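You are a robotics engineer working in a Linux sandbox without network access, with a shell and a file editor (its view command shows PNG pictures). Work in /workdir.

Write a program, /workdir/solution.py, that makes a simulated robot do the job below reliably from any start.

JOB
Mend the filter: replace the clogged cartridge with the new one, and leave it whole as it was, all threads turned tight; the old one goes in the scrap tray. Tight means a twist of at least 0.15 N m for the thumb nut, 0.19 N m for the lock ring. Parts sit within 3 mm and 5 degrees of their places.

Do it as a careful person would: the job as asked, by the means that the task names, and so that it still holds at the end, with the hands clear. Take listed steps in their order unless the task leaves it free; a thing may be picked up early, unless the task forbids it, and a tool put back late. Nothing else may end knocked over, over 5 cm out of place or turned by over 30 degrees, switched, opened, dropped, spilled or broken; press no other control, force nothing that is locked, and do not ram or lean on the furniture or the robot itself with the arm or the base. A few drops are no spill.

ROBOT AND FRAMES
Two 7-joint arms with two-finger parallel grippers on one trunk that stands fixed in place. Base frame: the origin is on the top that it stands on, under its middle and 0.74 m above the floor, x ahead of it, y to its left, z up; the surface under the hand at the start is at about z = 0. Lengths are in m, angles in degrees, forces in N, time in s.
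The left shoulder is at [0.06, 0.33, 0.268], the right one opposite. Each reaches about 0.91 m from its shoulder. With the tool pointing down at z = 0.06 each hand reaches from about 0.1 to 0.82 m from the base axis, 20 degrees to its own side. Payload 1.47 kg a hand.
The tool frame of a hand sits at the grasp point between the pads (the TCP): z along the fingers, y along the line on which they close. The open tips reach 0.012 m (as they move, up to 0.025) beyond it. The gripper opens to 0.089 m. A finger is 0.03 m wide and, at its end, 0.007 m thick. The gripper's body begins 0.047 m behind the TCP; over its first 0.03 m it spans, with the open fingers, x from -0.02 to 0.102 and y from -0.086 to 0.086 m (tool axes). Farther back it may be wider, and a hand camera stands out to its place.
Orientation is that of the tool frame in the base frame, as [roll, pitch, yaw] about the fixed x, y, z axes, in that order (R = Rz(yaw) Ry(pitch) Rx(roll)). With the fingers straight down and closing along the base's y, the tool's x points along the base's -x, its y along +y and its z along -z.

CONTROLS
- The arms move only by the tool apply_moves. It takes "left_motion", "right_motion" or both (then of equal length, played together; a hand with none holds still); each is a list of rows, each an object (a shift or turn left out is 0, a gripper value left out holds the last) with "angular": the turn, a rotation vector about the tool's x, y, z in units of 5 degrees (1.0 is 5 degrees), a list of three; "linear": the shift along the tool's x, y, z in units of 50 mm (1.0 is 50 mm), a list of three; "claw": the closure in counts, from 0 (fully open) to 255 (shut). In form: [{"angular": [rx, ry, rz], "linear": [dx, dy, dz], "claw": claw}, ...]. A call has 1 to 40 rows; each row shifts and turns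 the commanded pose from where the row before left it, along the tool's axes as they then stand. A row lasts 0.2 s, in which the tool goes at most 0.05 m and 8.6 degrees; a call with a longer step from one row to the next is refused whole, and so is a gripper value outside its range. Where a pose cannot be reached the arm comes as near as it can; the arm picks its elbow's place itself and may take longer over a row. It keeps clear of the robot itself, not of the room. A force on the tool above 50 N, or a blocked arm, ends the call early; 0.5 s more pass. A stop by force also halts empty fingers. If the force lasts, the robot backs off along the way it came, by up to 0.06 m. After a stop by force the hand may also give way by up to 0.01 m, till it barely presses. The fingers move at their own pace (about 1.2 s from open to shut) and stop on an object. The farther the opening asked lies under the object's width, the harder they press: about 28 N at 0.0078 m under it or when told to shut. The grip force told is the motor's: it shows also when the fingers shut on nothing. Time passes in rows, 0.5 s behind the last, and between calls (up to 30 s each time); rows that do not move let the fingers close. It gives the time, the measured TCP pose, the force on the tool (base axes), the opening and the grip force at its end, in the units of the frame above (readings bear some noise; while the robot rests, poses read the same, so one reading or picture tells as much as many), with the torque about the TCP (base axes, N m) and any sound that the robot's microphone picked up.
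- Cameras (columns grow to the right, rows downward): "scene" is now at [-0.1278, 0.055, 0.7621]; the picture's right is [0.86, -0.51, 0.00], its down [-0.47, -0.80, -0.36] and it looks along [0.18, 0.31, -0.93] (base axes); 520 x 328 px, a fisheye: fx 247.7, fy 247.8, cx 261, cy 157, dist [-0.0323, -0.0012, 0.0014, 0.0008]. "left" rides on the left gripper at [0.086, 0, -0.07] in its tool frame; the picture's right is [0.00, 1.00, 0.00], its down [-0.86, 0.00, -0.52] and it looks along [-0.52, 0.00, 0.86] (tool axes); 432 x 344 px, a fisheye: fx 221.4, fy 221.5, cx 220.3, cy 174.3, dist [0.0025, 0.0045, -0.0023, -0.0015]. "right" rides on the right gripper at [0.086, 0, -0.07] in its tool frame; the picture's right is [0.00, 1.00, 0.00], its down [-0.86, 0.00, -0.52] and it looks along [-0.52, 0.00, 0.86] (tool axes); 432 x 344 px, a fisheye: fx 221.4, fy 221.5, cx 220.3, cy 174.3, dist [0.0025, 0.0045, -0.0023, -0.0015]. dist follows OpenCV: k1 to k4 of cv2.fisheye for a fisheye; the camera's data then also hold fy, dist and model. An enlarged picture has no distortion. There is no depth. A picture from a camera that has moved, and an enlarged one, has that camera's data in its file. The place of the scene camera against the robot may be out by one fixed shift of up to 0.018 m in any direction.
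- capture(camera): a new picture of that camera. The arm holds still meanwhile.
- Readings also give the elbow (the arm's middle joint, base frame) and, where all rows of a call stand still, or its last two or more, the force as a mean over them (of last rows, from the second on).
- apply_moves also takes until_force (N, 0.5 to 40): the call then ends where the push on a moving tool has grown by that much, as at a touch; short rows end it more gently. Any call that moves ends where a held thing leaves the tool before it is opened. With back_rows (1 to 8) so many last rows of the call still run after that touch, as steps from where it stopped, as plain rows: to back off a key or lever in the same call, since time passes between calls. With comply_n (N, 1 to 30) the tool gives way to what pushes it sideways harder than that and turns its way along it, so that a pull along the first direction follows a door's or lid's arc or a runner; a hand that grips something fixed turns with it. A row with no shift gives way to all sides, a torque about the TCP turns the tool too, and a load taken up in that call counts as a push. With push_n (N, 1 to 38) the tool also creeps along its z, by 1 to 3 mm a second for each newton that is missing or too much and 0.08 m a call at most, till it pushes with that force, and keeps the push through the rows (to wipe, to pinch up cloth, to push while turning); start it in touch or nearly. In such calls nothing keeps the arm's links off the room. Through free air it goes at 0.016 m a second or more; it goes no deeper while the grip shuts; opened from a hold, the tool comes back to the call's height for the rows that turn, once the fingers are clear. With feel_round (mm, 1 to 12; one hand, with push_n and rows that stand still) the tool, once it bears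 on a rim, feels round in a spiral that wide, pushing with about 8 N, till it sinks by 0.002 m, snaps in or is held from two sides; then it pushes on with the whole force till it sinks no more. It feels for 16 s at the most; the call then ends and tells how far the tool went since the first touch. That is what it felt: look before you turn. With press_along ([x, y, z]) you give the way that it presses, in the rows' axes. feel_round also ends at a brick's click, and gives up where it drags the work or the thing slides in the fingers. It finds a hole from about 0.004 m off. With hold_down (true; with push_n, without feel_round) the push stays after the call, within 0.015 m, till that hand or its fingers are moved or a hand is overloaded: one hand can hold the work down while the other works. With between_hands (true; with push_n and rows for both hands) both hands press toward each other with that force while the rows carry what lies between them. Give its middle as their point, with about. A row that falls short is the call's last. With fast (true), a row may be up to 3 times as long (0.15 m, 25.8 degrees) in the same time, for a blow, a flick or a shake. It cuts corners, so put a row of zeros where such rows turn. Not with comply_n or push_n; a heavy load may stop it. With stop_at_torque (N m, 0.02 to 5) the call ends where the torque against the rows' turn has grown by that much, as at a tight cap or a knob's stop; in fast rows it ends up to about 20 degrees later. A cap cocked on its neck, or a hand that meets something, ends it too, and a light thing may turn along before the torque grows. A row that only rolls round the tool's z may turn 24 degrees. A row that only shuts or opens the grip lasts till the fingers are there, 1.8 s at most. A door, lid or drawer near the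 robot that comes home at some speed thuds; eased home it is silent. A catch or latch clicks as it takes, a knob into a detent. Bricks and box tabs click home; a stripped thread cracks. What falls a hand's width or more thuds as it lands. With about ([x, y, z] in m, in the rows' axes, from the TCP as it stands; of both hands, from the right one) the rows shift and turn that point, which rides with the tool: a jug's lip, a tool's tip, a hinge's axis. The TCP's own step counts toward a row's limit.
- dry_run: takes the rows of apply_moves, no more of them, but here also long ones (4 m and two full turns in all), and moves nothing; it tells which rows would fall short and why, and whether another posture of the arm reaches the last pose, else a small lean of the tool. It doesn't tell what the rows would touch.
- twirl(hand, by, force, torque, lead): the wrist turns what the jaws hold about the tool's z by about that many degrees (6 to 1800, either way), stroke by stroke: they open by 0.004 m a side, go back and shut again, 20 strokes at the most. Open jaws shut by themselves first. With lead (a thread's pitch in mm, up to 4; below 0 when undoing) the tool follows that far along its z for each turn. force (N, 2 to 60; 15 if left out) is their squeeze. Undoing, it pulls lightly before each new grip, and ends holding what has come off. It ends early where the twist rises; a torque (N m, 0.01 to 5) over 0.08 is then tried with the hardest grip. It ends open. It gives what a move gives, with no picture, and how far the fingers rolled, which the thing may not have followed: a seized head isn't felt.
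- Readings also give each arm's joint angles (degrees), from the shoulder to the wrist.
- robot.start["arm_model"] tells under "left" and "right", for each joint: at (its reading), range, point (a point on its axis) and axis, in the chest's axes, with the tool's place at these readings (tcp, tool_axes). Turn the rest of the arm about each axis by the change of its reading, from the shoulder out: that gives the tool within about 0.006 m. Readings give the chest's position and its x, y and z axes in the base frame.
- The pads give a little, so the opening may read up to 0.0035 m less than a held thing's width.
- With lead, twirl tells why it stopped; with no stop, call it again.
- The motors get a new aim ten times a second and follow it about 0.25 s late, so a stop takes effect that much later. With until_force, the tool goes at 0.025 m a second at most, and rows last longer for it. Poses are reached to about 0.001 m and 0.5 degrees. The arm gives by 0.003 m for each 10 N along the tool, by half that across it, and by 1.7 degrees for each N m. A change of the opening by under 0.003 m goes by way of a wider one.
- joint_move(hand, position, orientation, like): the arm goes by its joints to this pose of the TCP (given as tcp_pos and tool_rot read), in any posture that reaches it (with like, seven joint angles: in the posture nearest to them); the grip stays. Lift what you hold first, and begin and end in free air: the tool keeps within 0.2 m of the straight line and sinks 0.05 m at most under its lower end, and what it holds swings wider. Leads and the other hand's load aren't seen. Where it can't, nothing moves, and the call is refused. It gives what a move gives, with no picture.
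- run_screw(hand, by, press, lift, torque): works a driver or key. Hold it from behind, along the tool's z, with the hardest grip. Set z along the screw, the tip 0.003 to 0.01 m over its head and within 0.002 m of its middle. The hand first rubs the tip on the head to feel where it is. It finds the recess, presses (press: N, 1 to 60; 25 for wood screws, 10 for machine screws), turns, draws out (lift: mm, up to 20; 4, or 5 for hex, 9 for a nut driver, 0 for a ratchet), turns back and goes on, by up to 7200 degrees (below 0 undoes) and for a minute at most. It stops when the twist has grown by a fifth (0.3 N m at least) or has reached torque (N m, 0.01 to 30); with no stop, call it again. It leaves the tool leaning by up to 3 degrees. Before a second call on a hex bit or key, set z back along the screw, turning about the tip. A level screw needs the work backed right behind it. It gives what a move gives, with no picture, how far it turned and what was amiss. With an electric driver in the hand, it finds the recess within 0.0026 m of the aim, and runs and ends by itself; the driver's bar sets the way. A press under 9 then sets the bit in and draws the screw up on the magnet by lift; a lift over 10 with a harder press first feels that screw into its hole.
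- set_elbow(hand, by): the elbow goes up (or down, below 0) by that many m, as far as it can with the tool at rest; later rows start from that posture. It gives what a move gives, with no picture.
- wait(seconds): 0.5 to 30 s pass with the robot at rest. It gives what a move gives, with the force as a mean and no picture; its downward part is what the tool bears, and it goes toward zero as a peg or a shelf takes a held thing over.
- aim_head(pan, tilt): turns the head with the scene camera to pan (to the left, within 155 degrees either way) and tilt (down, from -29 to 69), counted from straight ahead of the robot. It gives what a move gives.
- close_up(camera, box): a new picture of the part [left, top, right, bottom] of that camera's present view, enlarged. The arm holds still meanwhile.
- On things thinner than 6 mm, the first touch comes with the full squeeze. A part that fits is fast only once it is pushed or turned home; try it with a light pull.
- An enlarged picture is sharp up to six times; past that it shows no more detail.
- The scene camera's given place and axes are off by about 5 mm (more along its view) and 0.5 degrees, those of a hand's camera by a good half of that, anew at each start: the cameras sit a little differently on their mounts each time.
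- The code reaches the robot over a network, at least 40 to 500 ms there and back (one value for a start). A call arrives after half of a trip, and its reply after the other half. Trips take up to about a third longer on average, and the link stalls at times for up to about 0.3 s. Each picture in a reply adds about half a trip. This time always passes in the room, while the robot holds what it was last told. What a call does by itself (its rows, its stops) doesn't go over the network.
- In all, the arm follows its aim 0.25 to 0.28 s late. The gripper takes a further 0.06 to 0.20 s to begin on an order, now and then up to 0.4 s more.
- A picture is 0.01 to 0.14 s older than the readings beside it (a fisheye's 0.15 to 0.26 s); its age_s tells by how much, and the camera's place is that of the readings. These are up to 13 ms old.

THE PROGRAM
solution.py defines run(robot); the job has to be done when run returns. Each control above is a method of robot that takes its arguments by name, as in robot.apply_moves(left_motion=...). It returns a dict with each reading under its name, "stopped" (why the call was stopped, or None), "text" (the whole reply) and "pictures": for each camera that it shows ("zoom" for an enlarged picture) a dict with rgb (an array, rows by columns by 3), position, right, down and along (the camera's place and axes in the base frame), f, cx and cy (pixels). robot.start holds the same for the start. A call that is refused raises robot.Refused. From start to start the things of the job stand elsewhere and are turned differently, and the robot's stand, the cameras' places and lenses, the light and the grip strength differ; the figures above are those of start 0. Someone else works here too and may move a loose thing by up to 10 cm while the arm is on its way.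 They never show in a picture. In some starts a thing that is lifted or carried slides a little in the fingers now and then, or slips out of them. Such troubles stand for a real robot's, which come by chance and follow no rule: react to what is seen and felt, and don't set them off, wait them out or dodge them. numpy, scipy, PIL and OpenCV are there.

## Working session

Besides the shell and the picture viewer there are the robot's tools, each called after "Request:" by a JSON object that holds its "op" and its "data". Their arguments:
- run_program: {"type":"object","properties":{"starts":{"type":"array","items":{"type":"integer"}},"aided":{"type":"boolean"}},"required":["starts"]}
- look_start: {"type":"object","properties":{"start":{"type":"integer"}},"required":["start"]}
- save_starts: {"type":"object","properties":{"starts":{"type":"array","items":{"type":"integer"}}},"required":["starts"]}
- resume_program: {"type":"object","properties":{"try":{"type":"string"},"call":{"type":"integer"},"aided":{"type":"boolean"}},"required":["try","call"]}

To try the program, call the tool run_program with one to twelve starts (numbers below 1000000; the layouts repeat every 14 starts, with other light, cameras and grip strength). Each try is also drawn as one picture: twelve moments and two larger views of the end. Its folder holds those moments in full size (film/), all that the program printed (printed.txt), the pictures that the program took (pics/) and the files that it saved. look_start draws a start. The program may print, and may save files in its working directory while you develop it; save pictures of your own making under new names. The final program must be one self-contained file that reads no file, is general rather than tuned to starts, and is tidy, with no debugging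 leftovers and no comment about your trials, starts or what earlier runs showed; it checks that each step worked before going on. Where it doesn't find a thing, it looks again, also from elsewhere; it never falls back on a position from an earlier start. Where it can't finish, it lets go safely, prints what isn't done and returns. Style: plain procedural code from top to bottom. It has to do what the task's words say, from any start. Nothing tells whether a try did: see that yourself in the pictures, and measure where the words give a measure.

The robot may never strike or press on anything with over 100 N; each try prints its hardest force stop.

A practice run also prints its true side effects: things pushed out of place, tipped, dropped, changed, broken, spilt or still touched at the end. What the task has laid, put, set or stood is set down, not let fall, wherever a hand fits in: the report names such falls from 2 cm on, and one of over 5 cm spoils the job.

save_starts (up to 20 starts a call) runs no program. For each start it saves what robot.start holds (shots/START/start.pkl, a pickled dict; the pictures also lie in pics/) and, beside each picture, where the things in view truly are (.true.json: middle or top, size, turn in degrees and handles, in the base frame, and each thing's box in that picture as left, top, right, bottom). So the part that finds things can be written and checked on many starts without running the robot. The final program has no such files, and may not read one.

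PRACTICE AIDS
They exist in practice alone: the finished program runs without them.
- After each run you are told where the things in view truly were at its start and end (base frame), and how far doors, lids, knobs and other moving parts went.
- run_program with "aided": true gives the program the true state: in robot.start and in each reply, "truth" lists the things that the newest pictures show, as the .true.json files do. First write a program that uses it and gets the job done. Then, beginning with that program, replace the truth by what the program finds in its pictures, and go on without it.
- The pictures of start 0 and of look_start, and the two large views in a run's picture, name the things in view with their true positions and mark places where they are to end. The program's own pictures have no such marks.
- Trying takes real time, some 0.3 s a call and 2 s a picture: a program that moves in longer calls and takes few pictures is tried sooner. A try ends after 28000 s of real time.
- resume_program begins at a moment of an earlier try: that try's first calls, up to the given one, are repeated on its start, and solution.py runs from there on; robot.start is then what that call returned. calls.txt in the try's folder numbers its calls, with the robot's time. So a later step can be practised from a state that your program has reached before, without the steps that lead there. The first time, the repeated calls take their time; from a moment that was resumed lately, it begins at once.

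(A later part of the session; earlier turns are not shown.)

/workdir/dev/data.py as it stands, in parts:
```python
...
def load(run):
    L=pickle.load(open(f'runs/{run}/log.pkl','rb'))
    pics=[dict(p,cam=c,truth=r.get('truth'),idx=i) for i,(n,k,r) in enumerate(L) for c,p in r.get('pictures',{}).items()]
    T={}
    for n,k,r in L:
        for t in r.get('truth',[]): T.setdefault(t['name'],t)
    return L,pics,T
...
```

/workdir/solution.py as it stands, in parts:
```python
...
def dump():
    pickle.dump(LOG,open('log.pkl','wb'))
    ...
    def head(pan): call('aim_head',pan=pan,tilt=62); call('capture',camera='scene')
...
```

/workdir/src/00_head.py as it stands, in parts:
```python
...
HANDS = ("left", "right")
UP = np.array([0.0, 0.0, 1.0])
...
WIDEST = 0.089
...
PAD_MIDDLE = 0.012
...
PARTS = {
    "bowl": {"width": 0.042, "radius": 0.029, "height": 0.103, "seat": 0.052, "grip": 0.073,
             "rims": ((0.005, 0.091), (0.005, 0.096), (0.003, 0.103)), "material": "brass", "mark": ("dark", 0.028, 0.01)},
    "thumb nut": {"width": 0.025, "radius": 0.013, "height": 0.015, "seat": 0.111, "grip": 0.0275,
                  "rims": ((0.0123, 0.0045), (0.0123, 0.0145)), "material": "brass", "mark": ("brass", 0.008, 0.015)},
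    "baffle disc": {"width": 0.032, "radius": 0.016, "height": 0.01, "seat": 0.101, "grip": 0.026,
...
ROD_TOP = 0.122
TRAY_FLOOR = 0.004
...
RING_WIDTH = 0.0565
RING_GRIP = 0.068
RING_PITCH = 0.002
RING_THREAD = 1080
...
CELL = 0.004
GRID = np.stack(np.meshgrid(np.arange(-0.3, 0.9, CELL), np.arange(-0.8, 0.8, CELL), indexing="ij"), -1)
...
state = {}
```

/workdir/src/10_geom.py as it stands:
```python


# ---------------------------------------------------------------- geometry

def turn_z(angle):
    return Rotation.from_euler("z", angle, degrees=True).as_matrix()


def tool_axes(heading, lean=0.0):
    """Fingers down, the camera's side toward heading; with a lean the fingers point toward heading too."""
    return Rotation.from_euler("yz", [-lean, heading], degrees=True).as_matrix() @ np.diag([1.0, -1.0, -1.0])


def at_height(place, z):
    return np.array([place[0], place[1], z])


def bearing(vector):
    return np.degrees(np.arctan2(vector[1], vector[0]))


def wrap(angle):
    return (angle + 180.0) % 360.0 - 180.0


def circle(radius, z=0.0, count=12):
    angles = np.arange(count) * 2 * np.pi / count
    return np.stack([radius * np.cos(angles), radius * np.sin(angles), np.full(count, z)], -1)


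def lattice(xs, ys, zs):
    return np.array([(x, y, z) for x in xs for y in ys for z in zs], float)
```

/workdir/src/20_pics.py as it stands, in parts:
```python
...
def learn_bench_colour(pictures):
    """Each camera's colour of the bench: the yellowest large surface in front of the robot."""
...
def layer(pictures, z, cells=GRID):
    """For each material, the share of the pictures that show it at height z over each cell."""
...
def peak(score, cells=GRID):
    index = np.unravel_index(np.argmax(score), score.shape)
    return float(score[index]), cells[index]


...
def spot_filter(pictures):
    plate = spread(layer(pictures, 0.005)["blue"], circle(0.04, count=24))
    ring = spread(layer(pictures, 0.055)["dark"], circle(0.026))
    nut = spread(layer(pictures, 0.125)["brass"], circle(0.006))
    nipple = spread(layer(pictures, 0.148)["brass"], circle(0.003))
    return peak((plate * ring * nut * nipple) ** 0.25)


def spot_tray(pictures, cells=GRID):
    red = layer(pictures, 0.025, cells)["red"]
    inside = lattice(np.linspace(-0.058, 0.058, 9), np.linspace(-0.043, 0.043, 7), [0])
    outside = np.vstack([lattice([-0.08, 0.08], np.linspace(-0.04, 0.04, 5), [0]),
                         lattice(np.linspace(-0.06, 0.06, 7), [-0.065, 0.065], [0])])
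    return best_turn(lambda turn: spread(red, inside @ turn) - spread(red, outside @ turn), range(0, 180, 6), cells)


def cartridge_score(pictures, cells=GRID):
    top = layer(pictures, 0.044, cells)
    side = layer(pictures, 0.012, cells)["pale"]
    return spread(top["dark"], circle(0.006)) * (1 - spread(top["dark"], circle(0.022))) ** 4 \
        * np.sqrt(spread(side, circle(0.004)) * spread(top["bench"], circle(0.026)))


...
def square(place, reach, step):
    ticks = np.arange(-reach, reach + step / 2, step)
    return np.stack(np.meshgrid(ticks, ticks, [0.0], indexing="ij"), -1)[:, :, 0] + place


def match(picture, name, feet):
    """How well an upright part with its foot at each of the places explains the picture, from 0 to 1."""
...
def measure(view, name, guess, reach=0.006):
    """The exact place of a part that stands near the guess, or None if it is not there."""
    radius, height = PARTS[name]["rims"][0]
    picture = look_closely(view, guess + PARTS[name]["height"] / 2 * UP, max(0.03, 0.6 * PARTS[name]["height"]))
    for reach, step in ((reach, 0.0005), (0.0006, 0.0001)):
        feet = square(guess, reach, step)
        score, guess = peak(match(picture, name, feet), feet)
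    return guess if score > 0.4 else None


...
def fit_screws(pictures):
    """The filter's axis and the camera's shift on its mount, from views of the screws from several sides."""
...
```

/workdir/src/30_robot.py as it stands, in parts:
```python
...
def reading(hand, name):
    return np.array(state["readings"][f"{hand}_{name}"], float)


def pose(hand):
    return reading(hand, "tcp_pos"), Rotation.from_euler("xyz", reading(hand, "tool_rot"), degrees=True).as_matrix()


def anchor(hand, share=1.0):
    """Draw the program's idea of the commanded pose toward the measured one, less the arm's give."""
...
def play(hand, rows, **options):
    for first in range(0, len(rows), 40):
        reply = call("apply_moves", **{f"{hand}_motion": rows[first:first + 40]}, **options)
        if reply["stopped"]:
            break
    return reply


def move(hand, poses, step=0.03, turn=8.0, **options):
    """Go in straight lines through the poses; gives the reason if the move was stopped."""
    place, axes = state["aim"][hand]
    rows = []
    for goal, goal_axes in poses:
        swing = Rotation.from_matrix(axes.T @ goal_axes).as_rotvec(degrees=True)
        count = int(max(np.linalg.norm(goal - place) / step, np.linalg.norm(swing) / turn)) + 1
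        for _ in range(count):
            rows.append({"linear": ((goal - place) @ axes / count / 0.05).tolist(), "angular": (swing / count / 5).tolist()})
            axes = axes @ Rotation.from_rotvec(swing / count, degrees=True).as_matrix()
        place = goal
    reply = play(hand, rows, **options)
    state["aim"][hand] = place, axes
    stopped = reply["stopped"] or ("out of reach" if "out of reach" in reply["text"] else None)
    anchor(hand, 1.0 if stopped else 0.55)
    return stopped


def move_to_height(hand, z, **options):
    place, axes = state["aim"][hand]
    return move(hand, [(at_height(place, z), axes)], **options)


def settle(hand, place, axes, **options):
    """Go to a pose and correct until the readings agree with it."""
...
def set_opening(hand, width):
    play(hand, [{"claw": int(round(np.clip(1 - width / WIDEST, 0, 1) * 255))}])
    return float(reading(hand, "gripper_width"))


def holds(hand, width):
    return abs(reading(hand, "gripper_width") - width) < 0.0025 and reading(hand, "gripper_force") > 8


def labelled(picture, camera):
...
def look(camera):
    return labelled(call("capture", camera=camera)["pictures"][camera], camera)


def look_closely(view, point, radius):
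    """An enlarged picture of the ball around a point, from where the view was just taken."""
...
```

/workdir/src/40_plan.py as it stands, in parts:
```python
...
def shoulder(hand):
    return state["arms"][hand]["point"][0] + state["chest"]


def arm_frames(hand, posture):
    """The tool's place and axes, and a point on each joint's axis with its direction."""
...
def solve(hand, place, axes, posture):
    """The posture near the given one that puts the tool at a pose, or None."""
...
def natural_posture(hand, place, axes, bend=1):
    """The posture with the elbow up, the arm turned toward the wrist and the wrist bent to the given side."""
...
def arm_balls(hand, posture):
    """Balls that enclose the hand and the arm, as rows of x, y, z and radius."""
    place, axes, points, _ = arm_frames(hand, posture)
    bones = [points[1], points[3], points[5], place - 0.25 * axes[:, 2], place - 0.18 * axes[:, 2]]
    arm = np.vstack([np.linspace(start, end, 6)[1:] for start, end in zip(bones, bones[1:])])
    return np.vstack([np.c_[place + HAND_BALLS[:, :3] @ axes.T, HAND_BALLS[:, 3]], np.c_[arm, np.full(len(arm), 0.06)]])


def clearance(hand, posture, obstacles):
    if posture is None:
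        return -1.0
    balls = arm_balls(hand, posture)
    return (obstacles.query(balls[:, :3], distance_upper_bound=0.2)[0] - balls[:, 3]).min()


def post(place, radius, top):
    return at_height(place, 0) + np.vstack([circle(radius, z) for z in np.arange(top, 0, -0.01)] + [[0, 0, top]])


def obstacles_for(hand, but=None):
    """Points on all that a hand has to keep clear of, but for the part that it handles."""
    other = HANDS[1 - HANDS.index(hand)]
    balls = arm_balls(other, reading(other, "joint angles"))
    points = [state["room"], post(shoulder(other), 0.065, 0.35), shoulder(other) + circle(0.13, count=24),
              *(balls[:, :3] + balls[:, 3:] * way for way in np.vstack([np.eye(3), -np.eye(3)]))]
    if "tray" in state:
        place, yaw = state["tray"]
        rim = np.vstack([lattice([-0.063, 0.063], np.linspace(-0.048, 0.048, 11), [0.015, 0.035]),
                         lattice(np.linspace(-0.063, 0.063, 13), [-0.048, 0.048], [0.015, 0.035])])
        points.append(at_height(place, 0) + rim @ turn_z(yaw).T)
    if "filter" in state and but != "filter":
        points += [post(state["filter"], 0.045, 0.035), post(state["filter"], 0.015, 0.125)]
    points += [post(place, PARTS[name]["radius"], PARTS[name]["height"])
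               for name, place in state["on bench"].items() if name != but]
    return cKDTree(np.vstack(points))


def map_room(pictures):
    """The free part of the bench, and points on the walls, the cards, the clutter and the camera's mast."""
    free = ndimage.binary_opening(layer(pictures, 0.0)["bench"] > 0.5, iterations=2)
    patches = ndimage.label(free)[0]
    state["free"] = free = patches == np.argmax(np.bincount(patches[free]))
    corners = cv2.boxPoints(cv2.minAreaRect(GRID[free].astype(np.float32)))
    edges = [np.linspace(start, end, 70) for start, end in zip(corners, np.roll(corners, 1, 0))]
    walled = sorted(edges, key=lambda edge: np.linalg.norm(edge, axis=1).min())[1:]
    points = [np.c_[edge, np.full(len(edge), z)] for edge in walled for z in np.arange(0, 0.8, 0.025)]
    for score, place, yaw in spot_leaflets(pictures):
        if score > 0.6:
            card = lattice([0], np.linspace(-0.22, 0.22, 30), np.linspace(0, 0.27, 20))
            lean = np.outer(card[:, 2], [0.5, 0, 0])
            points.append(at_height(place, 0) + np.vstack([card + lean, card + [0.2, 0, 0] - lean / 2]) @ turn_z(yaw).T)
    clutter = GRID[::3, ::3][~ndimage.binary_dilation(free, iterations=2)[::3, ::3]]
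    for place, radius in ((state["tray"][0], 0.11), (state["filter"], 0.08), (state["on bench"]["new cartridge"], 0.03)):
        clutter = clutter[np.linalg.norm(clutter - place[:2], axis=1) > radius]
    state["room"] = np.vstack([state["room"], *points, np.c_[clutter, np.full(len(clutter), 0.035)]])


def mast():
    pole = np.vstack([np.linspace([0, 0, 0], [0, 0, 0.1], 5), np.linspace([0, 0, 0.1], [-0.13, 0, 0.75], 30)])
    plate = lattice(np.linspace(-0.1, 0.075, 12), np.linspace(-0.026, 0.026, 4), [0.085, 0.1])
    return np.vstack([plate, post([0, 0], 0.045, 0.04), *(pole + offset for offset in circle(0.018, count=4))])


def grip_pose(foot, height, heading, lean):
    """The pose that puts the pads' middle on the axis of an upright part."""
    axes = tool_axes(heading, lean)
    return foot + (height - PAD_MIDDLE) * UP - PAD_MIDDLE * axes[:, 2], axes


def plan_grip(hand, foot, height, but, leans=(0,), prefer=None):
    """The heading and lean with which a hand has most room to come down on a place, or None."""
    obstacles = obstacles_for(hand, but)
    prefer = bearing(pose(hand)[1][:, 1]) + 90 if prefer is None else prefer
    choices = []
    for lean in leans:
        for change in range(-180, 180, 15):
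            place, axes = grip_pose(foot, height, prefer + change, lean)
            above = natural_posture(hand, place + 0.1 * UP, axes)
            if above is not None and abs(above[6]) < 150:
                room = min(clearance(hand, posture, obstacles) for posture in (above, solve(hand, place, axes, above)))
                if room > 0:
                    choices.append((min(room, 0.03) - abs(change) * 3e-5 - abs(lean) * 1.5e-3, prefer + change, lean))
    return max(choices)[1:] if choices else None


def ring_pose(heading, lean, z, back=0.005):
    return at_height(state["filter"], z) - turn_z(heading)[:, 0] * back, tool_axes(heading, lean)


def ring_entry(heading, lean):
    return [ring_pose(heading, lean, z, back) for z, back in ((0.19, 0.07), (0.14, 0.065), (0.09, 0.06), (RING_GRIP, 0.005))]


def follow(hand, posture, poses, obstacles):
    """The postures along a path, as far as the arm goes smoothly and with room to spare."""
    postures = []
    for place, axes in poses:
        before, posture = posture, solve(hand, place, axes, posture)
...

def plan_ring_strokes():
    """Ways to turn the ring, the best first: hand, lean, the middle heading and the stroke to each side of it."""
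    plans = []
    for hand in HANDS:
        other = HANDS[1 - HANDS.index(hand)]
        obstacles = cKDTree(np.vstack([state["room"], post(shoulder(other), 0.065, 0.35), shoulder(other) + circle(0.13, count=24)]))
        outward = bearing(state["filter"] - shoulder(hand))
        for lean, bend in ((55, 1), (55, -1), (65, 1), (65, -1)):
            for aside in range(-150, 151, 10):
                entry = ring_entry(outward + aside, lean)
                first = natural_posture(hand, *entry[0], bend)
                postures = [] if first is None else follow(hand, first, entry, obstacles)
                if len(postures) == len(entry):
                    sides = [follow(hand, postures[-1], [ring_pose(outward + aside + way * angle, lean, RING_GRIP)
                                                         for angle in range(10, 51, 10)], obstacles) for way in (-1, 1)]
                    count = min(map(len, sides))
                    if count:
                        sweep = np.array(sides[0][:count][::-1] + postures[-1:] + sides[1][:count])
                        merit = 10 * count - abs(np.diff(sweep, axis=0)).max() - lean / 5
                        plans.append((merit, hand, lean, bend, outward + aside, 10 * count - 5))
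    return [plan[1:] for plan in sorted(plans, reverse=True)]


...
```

View /workdir/pics/m.png

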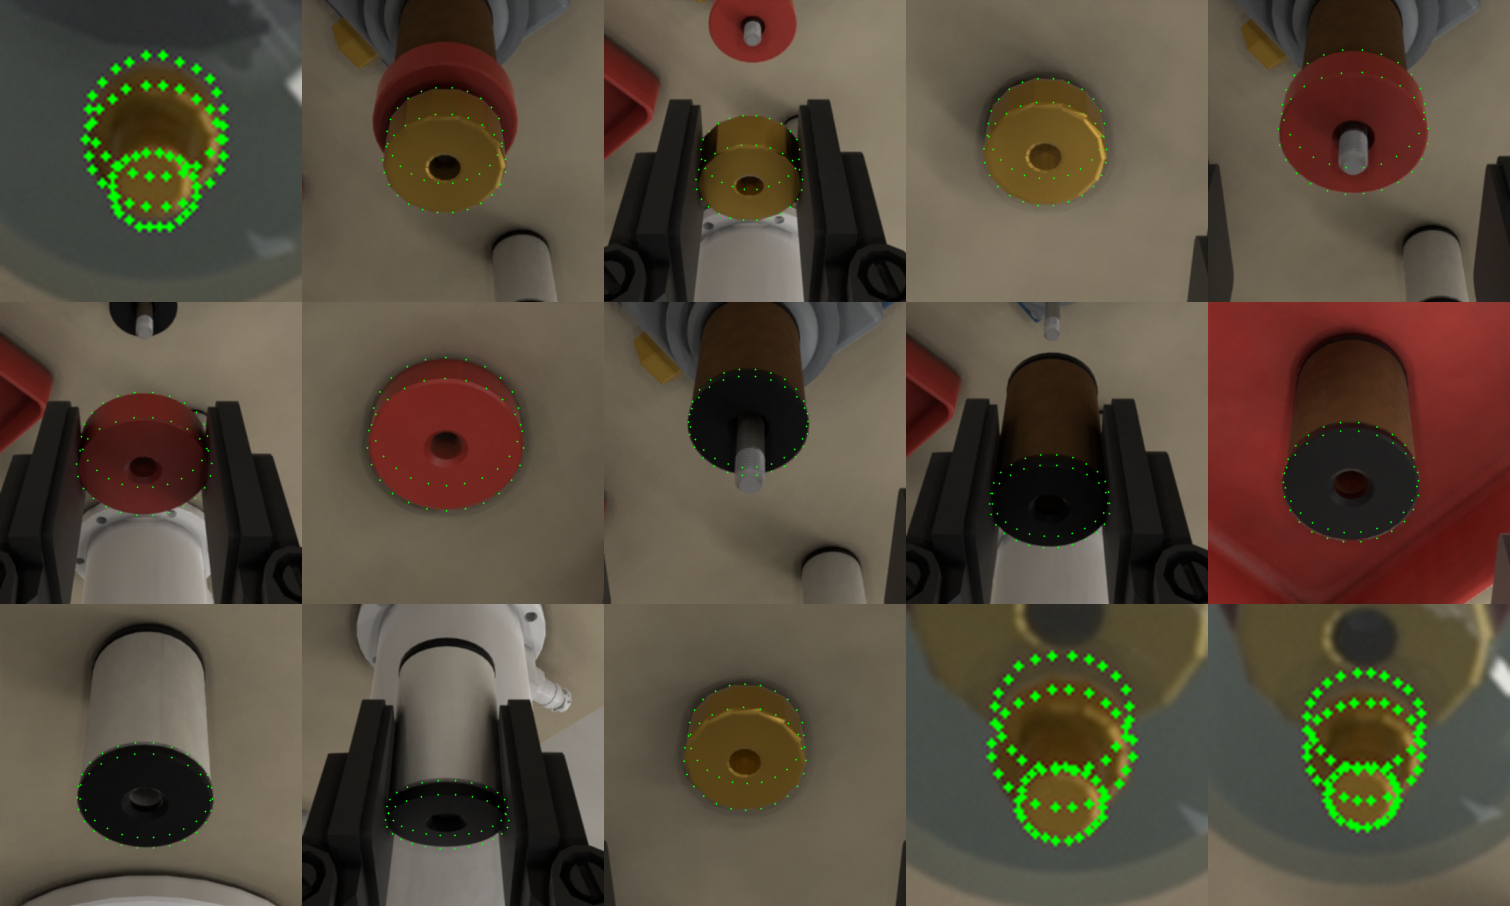

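```bash
cd /workdir && python - <<'EOF'
s=open('src/00_head.py').read()
s=s.replace("((0.005, 0.091), (0.005, 0.096), (0.003, 0.103))","((0.005, 0.093), (0.005, 0.096), (0.003, 0.1028))")
s+='''

class Setback(Exception):
    """A step went wrong in a way that another attempt may mend."""
'''
open('src/00_head.py','w').write(s)

s=open('src/30_robot.py').read()
a=s.index('def move(hand'); b=s.index('def move_to_height')
s=s[:a]+'''def rows_through(hand, poses, step, turn):
    place, axes = state["aim"][hand]
    rows = []
    for goal, goal_axes in poses:
        swing = Rotation.from_matrix(axes.T @ goal_axes).as_rotvec(degrees=True)
        count = int(max(np.linalg.norm(goal - place) / step, np.linalg.norm(swing) / turn)) + 1
        for _ in range(count):
            rows.append({"linear": ((goal - place) @ axes / count / 0.05).tolist(), "angular": (swing / count / 5).tolist()})
            axes = axes @ Rotation.from_rotvec(swing / count, degrees=True).as_matrix()
        place = goal
    return rows


def move(hand, poses, step=0.025, turn=8.0, **options):
    """Go in straight lines through the poses; gives the reason if the move was stopped."""
    reply = play(hand, rows_through(hand, poses, step, turn), **options)
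    state["aim"][hand] = poses[-1]
    stopped = reply["stopped"] or ("out of reach" if "out of reach" in reply["text"] else None)
    anchor(hand, 1.0 if stopped else 0.55)
    return stopped


def in_reach(hand, poses):
    return "fall short" not in call("dry_run", **{f"{hand}_motion": rows_through(hand, poses, 0.2, 30)})["text"]


'''+s[b:]
open('src/30_robot.py','w').write(s)

s=open('src/40_plan.py').read()
s=s.replace('''    balls = arm_balls(hand, posture)
    return (obst''','''    balls = arm_balls(hand, posture)
    if loaded and state["held"]:
        place, axes, _, _ = arm_frames(hand, posture)
        radius = PARTS[state["held"]]["radius"]
        balls = np.vstack([balls, np.c_[place + axes @ state["hold"] + circle(radius - 0.008), np.full(12, 0.01)]])
    return (obst''').replace("def clearance(hand, posture, obstacles):","def clearance(hand, posture, obstacles, loaded=False):")
a=s.index('def obstacles_for'); b=s.index('def map_room')
s=s[:a]+'''def obstacles_for(hand, target=None):
    """Points on all that a hand has to keep clear of, but for what stands at its target."""
    other = HANDS[1 - HANDS.index(hand)]
    balls = arm_balls(other, reading(other, "joint angles"))
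    points = [state["room"], post(shoulder(other), 0.065, 0.35), shoulder(other) + circle(0.13, count=24),
              *(balls[:, :3] + balls[:, 3:] * way for way in np.vstack([np.eye(3), -np.eye(3)]))]
    if "filter" in state:
        place, yaw = state["tray"]
        rim = np.vstack([lattice([-0.063, 0.063], np.linspace(-0.048, 0.048, 11), [0.015, 0.035]),
                         lattice(np.linspace(-0.063, 0.063, 13), [-0.048, 0.048], [0.015, 0.035])])
        points.append(at_height(place, 0) + rim @ turn_z(yaw).T)
        posts = [(state["filter"], 0.045, 0.035), (state["filter"], 0.003, ROD_TOP)]
        posts += [(foot, PARTS[name]["radius"], foot[2] + PARTS[name]["height"])
                  for name, foot in state["places"].items() if name != state["held"]]
        points += [post(*shape) for shape in posts if target is None or apart(shape[0], target) > 0.01]
    return cKDTree(np.vstack(points))


'''+s[b:]
s=s.replace('state["on bench"]["new cartridge"]','state["places"]["new cartridge"]')
a=s.index('def grip_pose'); b=s.index('def ring_pose')
s=s[:a]+'''def grip_pose(foot, height, heading, lean):
    """The pose that puts the pads' middle on the axis of an upright part."""
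    axes = tool_axes(heading, lean)
    return foot + (height - PAD_MIDDLE) * UP - PAD_MIDDLE * axes[:, 2], axes


def heading_of(hand):
    return bearing(pose(hand)[1][:, 1]) + 90


def plan_heading(hand, name, foot, lean=0, prefer=None):
    """The heading with which a hand has most room to come down on a part's place, or None."""
    obstacles = obstacles_for(hand, foot)
    prefer = heading_of(hand) if prefer is None else prefer
    choices = []
    for change in range(-180, 180, 15):
        place, axes = grip_pose(foot, PARTS[name]["grip"], prefer + change, lean)
        above = natural_posture(hand, place + 0.1 * UP, axes)
        if above is not None and abs(above[6]) < 150 and abs(above[4]) < 45:
            room = min(clearance(hand, posture, obstacles) for posture in (above, solve(hand, place, axes, above)))
            if room > 0:
                choices.append((min(room, 0.03) - abs(change) * 3e-5 - abs(above[4]) * 3e-4, prefer + change))
    return max(choices)[1] if choices else None


def plan_lean(hand, name, feet):
    """The least lean with which a hand reaches a part at all of the places."""
    for lean in (0, -15, -25, -35, 15):
        if all(plan_heading(hand, name, foot, lean) is not None for foot in feet):
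            return lean
    raise Setback(f"the hand has no room for the {name}")


'''+s[b:]
a=s.index('def plan_ring_strokes')
s=s[:a]+'''def plan_ring_strokes(hand):
    """Ways to turn the ring, the best first: lean, wrist bend, middle heading and the stroke to each side of it."""
    obstacles = obstacles_for(hand, state["filter"])
    plans = []
    for lean, bend in ((55, 1), (55, -1), (65, 1), (65, -1)):
        for middle in range(-180, 180, 5):
            entry = ring_entry(middle, lean)
            first = natural_posture(hand, *entry[0], bend)
            postures = [] if first is None else follow(hand, first, entry, obstacles)
            if len(postures) < len(entry):
                continue
            sides = [follow(hand, postures[-1], [ring_pose(middle + way * angle, lean, RING_GRIP) for angle in range(10, 51, 10)],
                            obstacles) for way in (-1, 1)]
            count = min(map(len, sides))
            if count > 1:
                sweep = np.array(sides[0][:count][::-1] + postures[-1:] + sides[1][:count])
                plans.append((10 * count - abs(np.diff(sweep, axis=0)).max() - lean / 5, lean, bend, middle, 10 * count - 5))
    return [plan[1:] for plan in sorted(plans, reverse=True)]


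def plan_spot(hand, name, lean=0):
    """A free place on the bench for a part, well apart from all else and in easy reach."""
    room = ndimage.distance_transform_edt(state["free"]) * CELL
    things = [(state["tray"][0], 0.085), (state["filter"], 0.06)]
    for place, radius in things + [(foot, 0.04) for other, foot in state["places"].items() if other != name]:
        room = np.minimum(room, apart(GRID, place) - radius)
    reach = apart(GRID, shoulder(hand))
    score = np.minimum(room, 0.07) - 0.1 * apart(GRID, state["filter"])
    score[(room < 0.015 + PARTS[name]["radius"]) | (reach < 0.25) | (reach > 0.55) | (apart(GRID, [0, 0]) < 0.16)] = -1
    while score.max() > -1:
        spot = at_height(peak(score)[1], 0)
        if all(plan_heading(hand, name, spot, each) is not None for each in {0, lean}):
            return spot
        score[apart(GRID, spot) < 0.03] = -1
    raise Setback(f"there is no free place for the {name}")
'''
open('src/40_plan.py','w').write(s)
s=open('src/10_geom.py').read()
s=s.replace('''def bearing(''','''def apart(places, place):
    return np.linalg.norm(np.asarray(places)[..., :2] - np.asarray(place)[:2], axis=-1)


def bearing(''')
open('src/10_geom.py','w').write(s)
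s=open('src/20_pics.py').read()
s=s.replace('''    radius, height = PARTS[name]["rims"][0]\n''','')
open('src/20_pics.py','w').write(s)
EOF
cat > src/50_look.py <<'EOF'


# ---------------------------------------------------------------- getting about and looking around

def check(stopped, doing):
    """After a move: notice a part that has slipped out, and a stop."""
    name = state["held"]
    if name and not holds(state["hand"], PARTS[name]["width"]):
        state["held"] = None
        state["places"][name] = at_height(pose(state["hand"])[0], 0)
        raise Setback(f"the {name} slipped out of the fingers")
    if stopped:
        raise Setback(f"stopped while {doing}: {stopped}")


def travel(hand, place, axes, bend=1):
    """Go to a pose through free air, as high as the things on the way demand."""
    obstacles = obstacles_for(hand)
    start, start_axes = state["aim"][hand]
    ways = []
    for z in max(start[2], place[2], 0.13) + np.arange(0, 0.25, 0.03):
        first = solve(hand, at_height(start, z), start_axes, reading(hand, "joint angles"))
        last = natural_posture(hand, at_height(place, z), axes, bend)
        if first is not None and last is not None:
            room = min(clearance(hand, posture, obstacles, loaded=True) for posture in np.linspace(first, last, 15))
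            ways.append((min(room, 0.02) - 0.02 * z, z, last))
    for _, z, posture in sorted(ways, key=lambda way: -way[0])[:3]:
        if z > state["aim"][hand][0][2] + 0.003:
            check(move_to_height(hand, z), "rising")
        try:
            reply = call("joint_move", hand=hand, position=at_height(place, z).tolist(), like=posture.tolist(),
                         orientation=Rotation.from_matrix(axes).as_euler("xyz", degrees=True).tolist())
        except state["robot"].Refused:
            continue
        anchor(hand)
        check(reply["stopped"], "travelling")
        if z > place[2] + 0.003:
            check(move(hand, [(place, axes)]), "coming down")
        return
    raise Setback("the arm finds no way to its goal")


def park(hand):
    side = np.sign(shoulder(hand)[1])
    travel(hand, np.array([0.28, 0.3 * side, 0.35]), tool_axes(-110 * side))


def view_from(hand, place, heading):
    """A list with the picture from a pose; empty if the pose cannot be had."""
    try:
        travel(hand, np.array(place), tool_axes(heading))
    except Setback:
        return []
    return [look(hand)]


def head_view(pan):
    call("aim_head", pan=float(pan), tilt=62)
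    return [look("scene")]


def tour(z):
    """Pictures of the whole bench from both hands and the head."""
    pictures = view_from("left", [0.28, 0.3, z], 140)
    pictures += view_from("right", [0.27, -0.08, z], 170) + view_from("right", [0.27, -0.08, z], 45) + head_view(-45)
    pictures += view_from("right", [0.28, -0.3, z], 110) + head_view(0) + view_from("left", [0.28, 0.3, z], -110)
    return pictures + view_from("left", [0.27, 0.08, z], -170) + view_from("left", [0.27, 0.08, z], -45) + head_view(45)


def survey(pictures):
    """Find the filter, the tray and the new cartridge, map the bench and choose the hand for the work."""
    for z in (0.35, 0.42):
        pictures = pictures + tour(z)
        learn_bench_colour(pictures)
        bench = ndimage.uniform_filter(layer(pictures, 0.0)["bench"], 21) > 0.3
        filter_score, filter_place = spot_filter(pictures)
        tray_score, *tray = spot_tray(pictures)
        spare_score, spare = peak(cartridge_score(pictures) * bench * (apart(GRID, filter_place) > 0.05))
        if filter_score > 0.15 and tray_score > 0.25 and spare_score > 0.15:
            break
    if filter_score < 0.1 or tray_score < 0.15:
        raise RuntimeError("the filter or the scrap tray cannot be seen")
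    state["filter"], state["tray"] = at_height(filter_place, 0), tray
    state["places"] = {name: seat(name) for name in PARTS}
    state["places"]["new cartridge"] = at_height(spare, 0)
    map_room(pictures)
    hand, idle = sorted(HANDS, key=lambda each: apart([filter_place, tray[0], spare], shoulder(each)).max())
    if apart(pose(idle)[0], state["filter"]) < 0.25:
        park(idle)
    state["hand"] = hand


def seat(name):
    return at_height(state["filter"], PARTS[name]["seat"])


def in_filter(name):
    return name != state["held"] and state["places"][name][2] > 0.04


def set_axis(axis):
    state["filter"] = at_height(axis, 0)
    state["places"].update({name: seat(name) for name in PARTS if in_filter(name)})


def outward_at(hand, place):
    return bearing(place - shoulder(hand))


def find_axis(hand):
    """Views of the plate's screws from three sides give the filter's axis and the camera's true place."""
    pictures = []
    for aside in np.array([-120, 0, 120]) + np.random.uniform(-20, 20):
        travel(hand, at_height(state["filter"], 0.215), tool_axes(outward_at(hand, state["filter"]) + aside))
        call("wait", seconds=0.5)
        pictures.append(look_closely(look(hand), at_height(state["filter"], 0.02), 0.07))
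    found = fit_screws(pictures)
    if found is None:
        raise Setback("the filter's screws cannot be made out")
    set_axis(found[0])
    state["camera shift"][hand] += found[1]


def hover_pose(name, foot, heading, lean=0):
    return grip_pose(foot, PARTS[name]["height"] + 0.05, heading, lean)


def inspect(hand, name, guess):
    call("wait", seconds=0.5)
    return measure(look(hand), name, guess)


def refine_axis(hand):
    """The bare nut, seen from two opposite sides, lies midway between the two measures."""
    seen = []
    for aside in (90, -90):
        travel(hand, *hover_pose("thumb nut", seat("thumb nut"), outward_at(hand, state["filter"]) + aside))
        seen.append(inspect(hand, "thumb nut", seat("thumb nut")))
        if seen[-1] is None:
            raise Setback("the thumb nut is not to be seen on the rod")
    set_axis(np.mean(seen, 0))
    state["camera shift"][hand] += (seen[0] - seen[1]) / 2 @ pose(hand)[1]


def candidates(pictures, name, around, reach):
    """The best score and place of a part that stands upright on the bench near a place."""
    feet = square(at_height(around, 0), reach, 0.002)
    score = np.max([match(picture, name, feet) for picture in pictures], 0)
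    score[apart(feet, state["filter"]) < 0.07] *= 0.5
    return peak(score * (1 - apart(feet, around)), feet)


def search(hand, name):
    """Look for a part from high above, first near its last place and then all over the bench."""
    last = state["places"][name]
    set_opening(hand, WIDEST)
    views = [(last, 0), (last, 110), (last, -110), (state["filter"], 60), (state["filter"], -60)]
    for place, aside in views:
        pictures = view_from(hand, at_height(place, 0.3), outward_at(hand, place) + aside)
        if pictures:
            score, foot = candidates(pictures, name, place, 0.3)
            if score > 0.22:
                state["places"][name] = foot
                return
    raise Setback(f"the {name} cannot be found")


def find_tray(hand):
    """Look for the tray anew, since it may have been moved."""
    place = at_height(state["tray"][0], 0)
    cells = square(place, 0.24, CELL)[..., :2]
    pictures = []
    for aside in (-50, 50):
        pictures += view_from(hand, at_height((place + state["filter"]) / 2, 0.32), bearing(place - state["filter"]) + aside)
    score, *tray = spot_tray(pictures + head_view(bearing(place)), cells)
    if score < 0.3:
        raise Setback("the scrap tray is not to be seen")
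    state["tray"] = tray
EOF
cat > src/60_work.py <<'EOF'


# ---------------------------------------------------------------- handling parts

def load_pose(foot, heading):
    """The pose that puts the held part's foot at a place."""
    axes = tool_axes(heading, state["lean"])
    return foot - axes @ state["hold"], axes


def held_foot(hand):
    place, axes = pose(hand)
    return place + axes @ state["hold"]


def note_hold(hand, name, foot, lean):
    place, axes = pose(hand)
    state.update(held=name, lean=lean, hold=(foot - place) @ axes * [1, 0, 1])
    state["turned"][name] -= heading_of(hand)


def approach(hand, name, goal=None):
    """Bring the open hand over a part, following it if it was moved; gives its place, the heading and the lean."""
    for _ in range(5):
        foot = state["places"][name]
        lean = plan_lean(hand, name, [foot] if goal is None else [foot, goal])
        heading = plan_heading(hand, name, foot, lean)
        travel(hand, *hover_pose(name, foot, heading, lean))
        set_opening(hand, PARTS[name]["width"] + 0.022)
        view = look(hand)
        seen = measure(view, name, foot, 0.01)
        if seen is not None:
            state["places"][name] = foot if in_filter(name) else seen
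            return state["places"][name], heading, lean
        score, moved = candidates([view], name, foot, 0.13)
        if score > 0.3 and apart(moved, foot) > 0.005:
            state["places"][name] = moved
        else:
            search(hand, name)
    raise Setback(f"the {name} is not where it seemed to be")


def lift_clear(hand):
    """Draw the held part straight up, off the rod if it sits on it."""
    foot = held_foot(hand)
    clear = ROD_TOP + 0.025 if apart(foot, state["filter"]) < 0.02 else 0.03
    check(move_to_height(hand, state["aim"][hand][0][2] + max(clear - foot[2], 0), step=0.005, until_force=18), "lifting")


def take(hand, name, goal=None):
    if state["held"] == name:
        return
    part = PARTS[name]
    foot, heading, lean = approach(hand, name, goal)
    grip = grip_pose(foot, part["grip"], heading, lean)
    if in_filter(name):
        stopped = settle(hand, *grip, step=0.005, until_force=6)
    else:
        stopped = move(hand, [grip], step=0.005, until_force=6)
    check(stopped, f"reaching for the {name}")
    set_opening(hand, part["width"] - 0.009)
    if not holds(hand, part["width"]):
        set_opening(hand, part["width"] + 0.022)
        raise Setback(f"the fingers did not get hold of the {name}")
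    note_hold(hand, name, foot, lean)
    lift_clear(hand)


def let_go(hand):
    """Open the fingers, rise and see that the part stands where it was left."""
    name, foot, heading = state["held"], held_foot(hand), heading_of(hand)
    state["held"], state["places"][name] = None, foot
    state["turned"][name] += heading
    set_opening(hand, PARTS[name]["width"] + 0.018)
    check(move(hand, [hover_pose(name, foot, heading, state["lean"])], step=0.012), "leaving a part")


def stand_at(hand, spot):
    name = state["held"]
    heading = plan_heading(hand, name, spot, state["lean"])
    if heading is None:
        raise Setback(f"the hand has no room to set the {name} down")
    travel(hand, *load_pose(spot + 0.06 * UP, heading))
    check(move(hand, [load_pose(spot + 0.014 * UP, heading)], step=0.005, until_force=6), f"lowering the {name}")
    touched = move(hand, [load_pose(spot - 0.008 * UP, heading)], step=0.002, until_force=3)
    check(None if touched else "nothing is under it", f"setting the {name} down")
    let_go(hand)
    state["places"][name][2] = spot[2]
    seen = inspect(hand, name, state["places"][name])
    if seen is None:
        raise Setback(f"the {name} does not stand where it was set down")
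    state["places"][name] = seen


def set_aside(hand, name):
    take(hand, name)
    stand_at(hand, plan_spot(hand, name, state["lean"]))


def scrap_old_cartridge(hand):
    if not state["held"]:
        find_tray(hand)
    spot = at_height(state["tray"][0], TRAY_FLOOR)
    take(hand, "old cartridge", spot)
    stand_at(hand, spot)


def press_down(hand, force, **options):
    play(hand, [{}] * 5, push_n=force, press_along=(-UP @ pose(hand)[1]).tolist(), **options)
    anchor(hand)
    check(None, "pressing")


def slip_on(hand, heading, depth):
    """Lower the held part over the rod until its foot is at the depth, feeling for the hole if it catches."""
    name = state["held"]
    over = at_height(state["filter"], ROD_TOP + (0.018 if name == "bowl" else 0.006))
    travel(hand, *load_pose(over + 0.025 * UP, heading))
    check(settle(hand, *load_pose(over, heading), step=0.005, until_force=6), f"bringing the {name} over the rod")
    for _ in range(3):
        move_to_height(hand, state["aim"][hand][0][2] + depth - 0.003 - held_foot(hand)[2], step=0.003, until_force=4)
        check(None, "lowering")
        if held_foot(hand)[2] < depth + 0.0025:
            return
        press_down(hand, 8, feel_round=3)
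    lift_clear(hand)
    stand_at(hand, plan_spot(hand, name, state["lean"]))
    raise Setback(f"the {name} does not go over the rod")


def sits_right(hand, name):
    seen = inspect(hand, name, seat(name))
    return seen is not None and apart(seen, state["filter"]) < 0.002


def put_in(hand, name):
    take(hand, name, seat(name))
    heading = plan_heading(hand, name, seat(name), state["lean"], -state["turned"][name])
    slip_on(hand, heading, PARTS[name]["seat"])
    let_go(hand)
    if not sits_right(hand, name):
        raise Setback(f"the {name} does not sit right")
    state["places"][name] = seat(name)


# ---------------------------------------------------------------- threads

def undo_nut(hand):
    name, part = "thumb nut", PARTS["thumb nut"]
    if in_filter(name):
        axes = tool_axes(outward_at(hand, state["filter"]) - 90)
        foot = state["places"][name]
        travel(hand, foot + (part["height"] + 0.05) * UP, axes)
        for _ in range(5):
            set_opening(hand, part["width"] + 0.011)
            check(settle(hand, foot + part["grip"] * UP, axes, step=0.008), "reaching for the thumb nut")
            call("twirl", hand=hand, by=-1080, lead=-1, force=25)
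            anchor(hand)
            foot[2] = pose(hand)[0][2] - part["grip"]
            if holds(hand, part["width"]):
                break
        else:
            raise RuntimeError("the thumb nut does not come off")
        note_hold(hand, name, foot, 0)
        lift_clear(hand)
    set_aside(hand, name)


def do_up_nut(hand):
    name, part = "thumb nut", PARTS["thumb nut"]
    heading = outward_at(hand, state["filter"]) + 90
    take(hand, name)
    slip_on(hand, heading, NUT_START)
    press_down(hand, 5)
    state["held"], state["places"][name] = None, seat(name)
    for _ in range(5):
        stopped = call("twirl", hand=hand, by=1260, lead=1, force=25, torque=NUT_TORQUE)["stopped"]
        anchor(hand)
        if stopped and "torque asked" in stopped:
            break
        set_opening(hand, part["width"] + 0.011)
        z = max(pose(hand)[0][2], part["seat"] + part["grip"])
        check(settle(hand, at_height(state["filter"], z), tool_axes(heading)), "turning the hand back")
    else:
        raise Setback("the thumb nut does not get tight")
    set_opening(hand, part["width"] + 0.018)
    move_to_height(hand, part["seat"] + part["height"] + 0.05, step=0.012)
    if not sits_right(hand, name):
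        raise RuntimeError("the thumb nut jams before it is home")


def ring_arc(start, end, lean, z, step):
    return [ring_pose(heading, lean, z) for heading in np.linspace(start, end, int(abs(end - start) / step) + 2)[1:]]


def reach_ring(hand, z):
    """Put the open fingers beside the ring; gives the lean, the middle heading and the stroke to each side."""
    for lean, bend, middle, stroke in plan_ring_strokes(hand)[:8]:
        entry = ring_entry(middle, lean)
        travel(hand, *entry[0], bend)
        for half in range(stroke, 10, -5):
            if in_reach(hand, entry + ring_arc(middle, middle - half, lean, z, 12) + ring_arc(middle - half, middle + half, lean, z, 12)):
                set_opening(hand, RING_WIDTH + 0.016)
                check(move(hand, entry[1:-1]), "nearing the ring")
                check(move(hand, [ring_pose(middle, lean, z)], step=0.005, until_force=8), "reaching for the ring")
                return lean, middle, half
    raise Setback("the arm cannot get at the lock ring")


def leave_ring(hand, lean, middle):
    set_opening(hand, RING_WIDTH + 0.016)
    now = middle + wrap(heading_of(hand) - middle)
    check(move(hand, ring_arc(now, middle, lean, state["aim"][hand][0][2], 7) + ring_entry(middle, lean)[-2::-1]), "leaving the ring")


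def ring_stroke(hand, lean, start, end, z, rise, torque):
    """Grip the ring at one heading and turn it toward another; gives how far it went and whether it stopped."""
    set_opening(hand, RING_WIDTH + 0.012)
    check(move(hand, ring_arc(start + wrap(heading_of(hand) - start), start, lean, z, 7)), "swinging back")
    move(hand, [ring_pose(start, lean, z)])
    set_opening(hand, RING_WIDTH - 0.008)
    if not holds(hand, RING_WIDTH):
        raise Setback("the fingers did not get hold of the lock ring")
    stopped = move(hand, ring_arc(start, end, lean, z + rise, 4), stop_at_torque=torque)
    return abs(wrap(heading_of(hand) - start)), stopped


def ring_is_free(hand):
    """Try the held ring with a light pull, and set it back."""
    aim, before = state["aim"][hand][0][2], pose(hand)[0][2]
    stopped = move_to_height(hand, aim + 0.004, step=0.001, until_force=8)
    free = not stopped and pose(hand)[0][2] - before > 0.0028
    move_to_height(hand, aim, step=0.001, until_force=3)
    return free


def undo_ring(hand):
    lean, middle, half = reach_ring(hand, RING_GRIP + min(state["ring"], RING_THREAD) / 360 * RING_PITCH)
    try:
        while state["ring"] < 2 * RING_THREAD:
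            z = RING_GRIP + min(state["ring"], RING_THREAD) / 360 * RING_PITCH
            turned, stopped = ring_stroke(hand, lean, middle - half, middle + half, z, 0.0003, 1.2)
            state["ring"] += turned
            check(stopped, "undoing the lock ring")
            if state["ring"] > RING_THREAD and ring_is_free(hand):
                return
        raise RuntimeError("the lock ring does not come free")
    finally:
        leave_ring(hand, lean, middle)


def do_up_ring(hand):
    state["ring"] = min(state["ring"], RING_THREAD)
    lean, middle, half = reach_ring(hand, RING_GRIP + max(state["ring"], 0) / 360 * RING_PITCH)
    try:
        stops = 0
        while state["ring"] > -RING_THREAD and stops < 2:
            z = RING_GRIP + max(state["ring"], 0) / 360 * RING_PITCH
            turned, stopped = ring_stroke(hand, lean, middle + half, middle - half, z, -0.001, 0.3)
            state["ring"] -= turned
            stops = stops + 1 if stopped and (turned < 10 or not stops) else 0
        if stops < 2 or state["ring"] > 200:
            raise Setback("the lock ring does not turn home")
    finally:
        leave_ring(hand, lean, middle)


# ---------------------------------------------------------------- the job

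def prepare(robot):
    arms = {hand: {name: np.array(value, float) for name, value in robot.start["arm_model"][hand].items()} for hand in HANDS}
    for arm in arms.values():
        arm["axis"] /= np.linalg.norm(arm["axis"], axis=1, keepdims=True)
        arm["spin"] = np.sign([arm["axis"][0, 2]])
    state.clear()
    state.update({"robot": robot, "readings": dict(robot.start), "arms": arms, "chest": np.array(robot.start["chest position"]),
                  "aim": {}, "bench colour": {}, "camera shift": {hand: np.zeros(3) for hand in HANDS},
                  "room": mast(), "held": None, "turned": dict.fromkeys(PARTS, 0.0), "ring": 0.0})
    for hand in HANDS:
        anchor(hand)


def persist(step, *arguments):
    for _ in range(4):
        try:
            return step(state["hand"], *arguments)
        except Setback as setback:
            print(f"Trying again: {setback}.")
    return step(state["hand"], *arguments)


def run(robot):
    steps = [("measure the filter", find_axis),
             ("undo the lock ring", undo_ring),
             ("take off the bowl", set_aside, "bowl"),
             ("measure the rod", refine_axis),
             ("take off the thumb nut", undo_nut),
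             ("take off the baffle disc", set_aside, "baffle disc"),
             ("scrap the old cartridge", scrap_old_cartridge),
             ("put in the new cartridge", put_in, "new cartridge"),
             ("put the baffle disc back", put_in, "baffle disc"),
             ("tighten the thumb nut", do_up_nut),
             ("put the bowl back", put_in, "bowl"),
             ("tighten the lock ring", do_up_ring),
             ("clear the hands", park)]
    prepare(robot)
    try:
        survey([labelled(picture, camera) for camera, picture in robot.start["pictures"].items()])
        while steps:
            persist(*steps[0][1:])
            steps.pop(0)
        print("The filter is mended.")
    except (Setback, RuntimeError, robot.Refused) as trouble:
        print(f"Giving up: {trouble}. Not done: {', '.join(step[0] for step in steps)}.")
EOF
cat > dev/shim.py <<'EOF'


import pickle as _pk, sys as _sys, traceback as _tb
_LOG=[]; _call=call; _run=run; _measure=measure
def _where():
    f=_sys._getframe(2); n=[]
    while f and f.f_code.co_name not in ('run','persist'): n.append(f.f_code.co_name); f=f.f_back
    return '/'.join(n[::-1])
def call(control,**k):
    try: r=_call(control,**k)
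    except Exception as e:
        _LOG.append(('note',{'where':_where()},{'text':'REFUSED '+str(e)})); raise
    _LOG.append((control,dict(k,where=_where()),r)); return r
def measure(view,name,guess,*a,**k):
    r=_measure(view,name,guess,*a,**k)
    _LOG.append(('note',{'where':_where()},{'text':f'measure {name} guess {np.round(guess,4)} -> {None if r is None else np.round(r,4)} axis {state["filter"].round(4)} shift {state["camera shift"]["left"].round(4)}'})); return r
def print(*a):
    import builtins; builtins.print(state['readings'].get('t'),*a); _LOG.append(('note',{'where':''},{'text':'PRINT '+' '.join(map(str,a))}))
def run(robot):
    _LOG.append(('start',{'where':''},robot.start))
    try: _run(robot)
    finally: _pk.dump(_LOG,open('log.pkl','wb'))
EOF
cat > dev/trace.py <<'EOF'
import sys,pickle,numpy as np
# usage: trace.py run [t0 t1] [things]
L=pickle.load(open(f'runs/{sys.argv[1]}/log.pkl','rb'))
t0,t1=(float(sys.argv[2]),float(sys.argv[3])) if len(sys.argv)>3 else (0,1e9)
names=sys.argv[4:]; t=0; h='left'; c=0; last={}
for i,(n,k,r) in enumerate(L):
    t=r.get('t',t); c+=n not in('note','start')
    if not t0<=t<=t1: continue
    w='/'.join(x for x in k['where'].split('/')[1:] if x not in('play','move'))[-34:]
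    if n=='note': print('    ',r['text'][:200]); continue
    if n in('capture','close_up','wait') and not names: continue
    o=f'{c} {t:.0f} {w}'
    if h+'_tcp_pos' in r:
        f=lambda v,m=1,d=0:','.join(f'{x*m:.{d}f}' for x in v)
        o+=f" p{f(r[h+'_tcp_pos'],1000,1)} y{r[h+'_tool_rot'][2]:.0f} F{f(r[h+'_ft_force'])} Tz{r[h+'_wrist_torque'][2]:.2f} w{r[h+'_gripper_width']*1000:.1f}"
        if 'J' in names: o+=' J'+f(r[h+'_joint angles'])
    if n=='dry_run': o+=' '+r['text'][:200]
    if r.get('stopped'): o+=' STOP '+r['stopped'][:70]
    if 'out of reach' in r['text']: o+=' OOR'
    for x in r['text'].split('\n'):
        if 'sound' in x or 'heard' in x: o+=' '+x[:60]
    for x in r.get('truth',[]):
        if x['name'] in names and 'centre' in x:
            s=f" [{x['name'][:6]} {x['centre']} y{x['yaw']} t{x['tilt']}]"
            if last.get(x['name'])!=s: o+=s
            last[x['name']]=s
    if n in('capture','close_up','wait') and '[' not in o: continue
    print(o)
EOF
cat > build.sh <<'EOF'
#!/bin/sh
cd /workdir; cat src/*.py > solution.py
[ "$1" = final ] || cat dev/shim.py >> solution.py
python -m py_compile solution.py && wc -l solution.py
EOF
chmod +x build.sh; ./build.sh; python -m pyflakes solution.py 2>&1 | head
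```

```text
1154 solution.py
python3.13: No module named pyflakes
```

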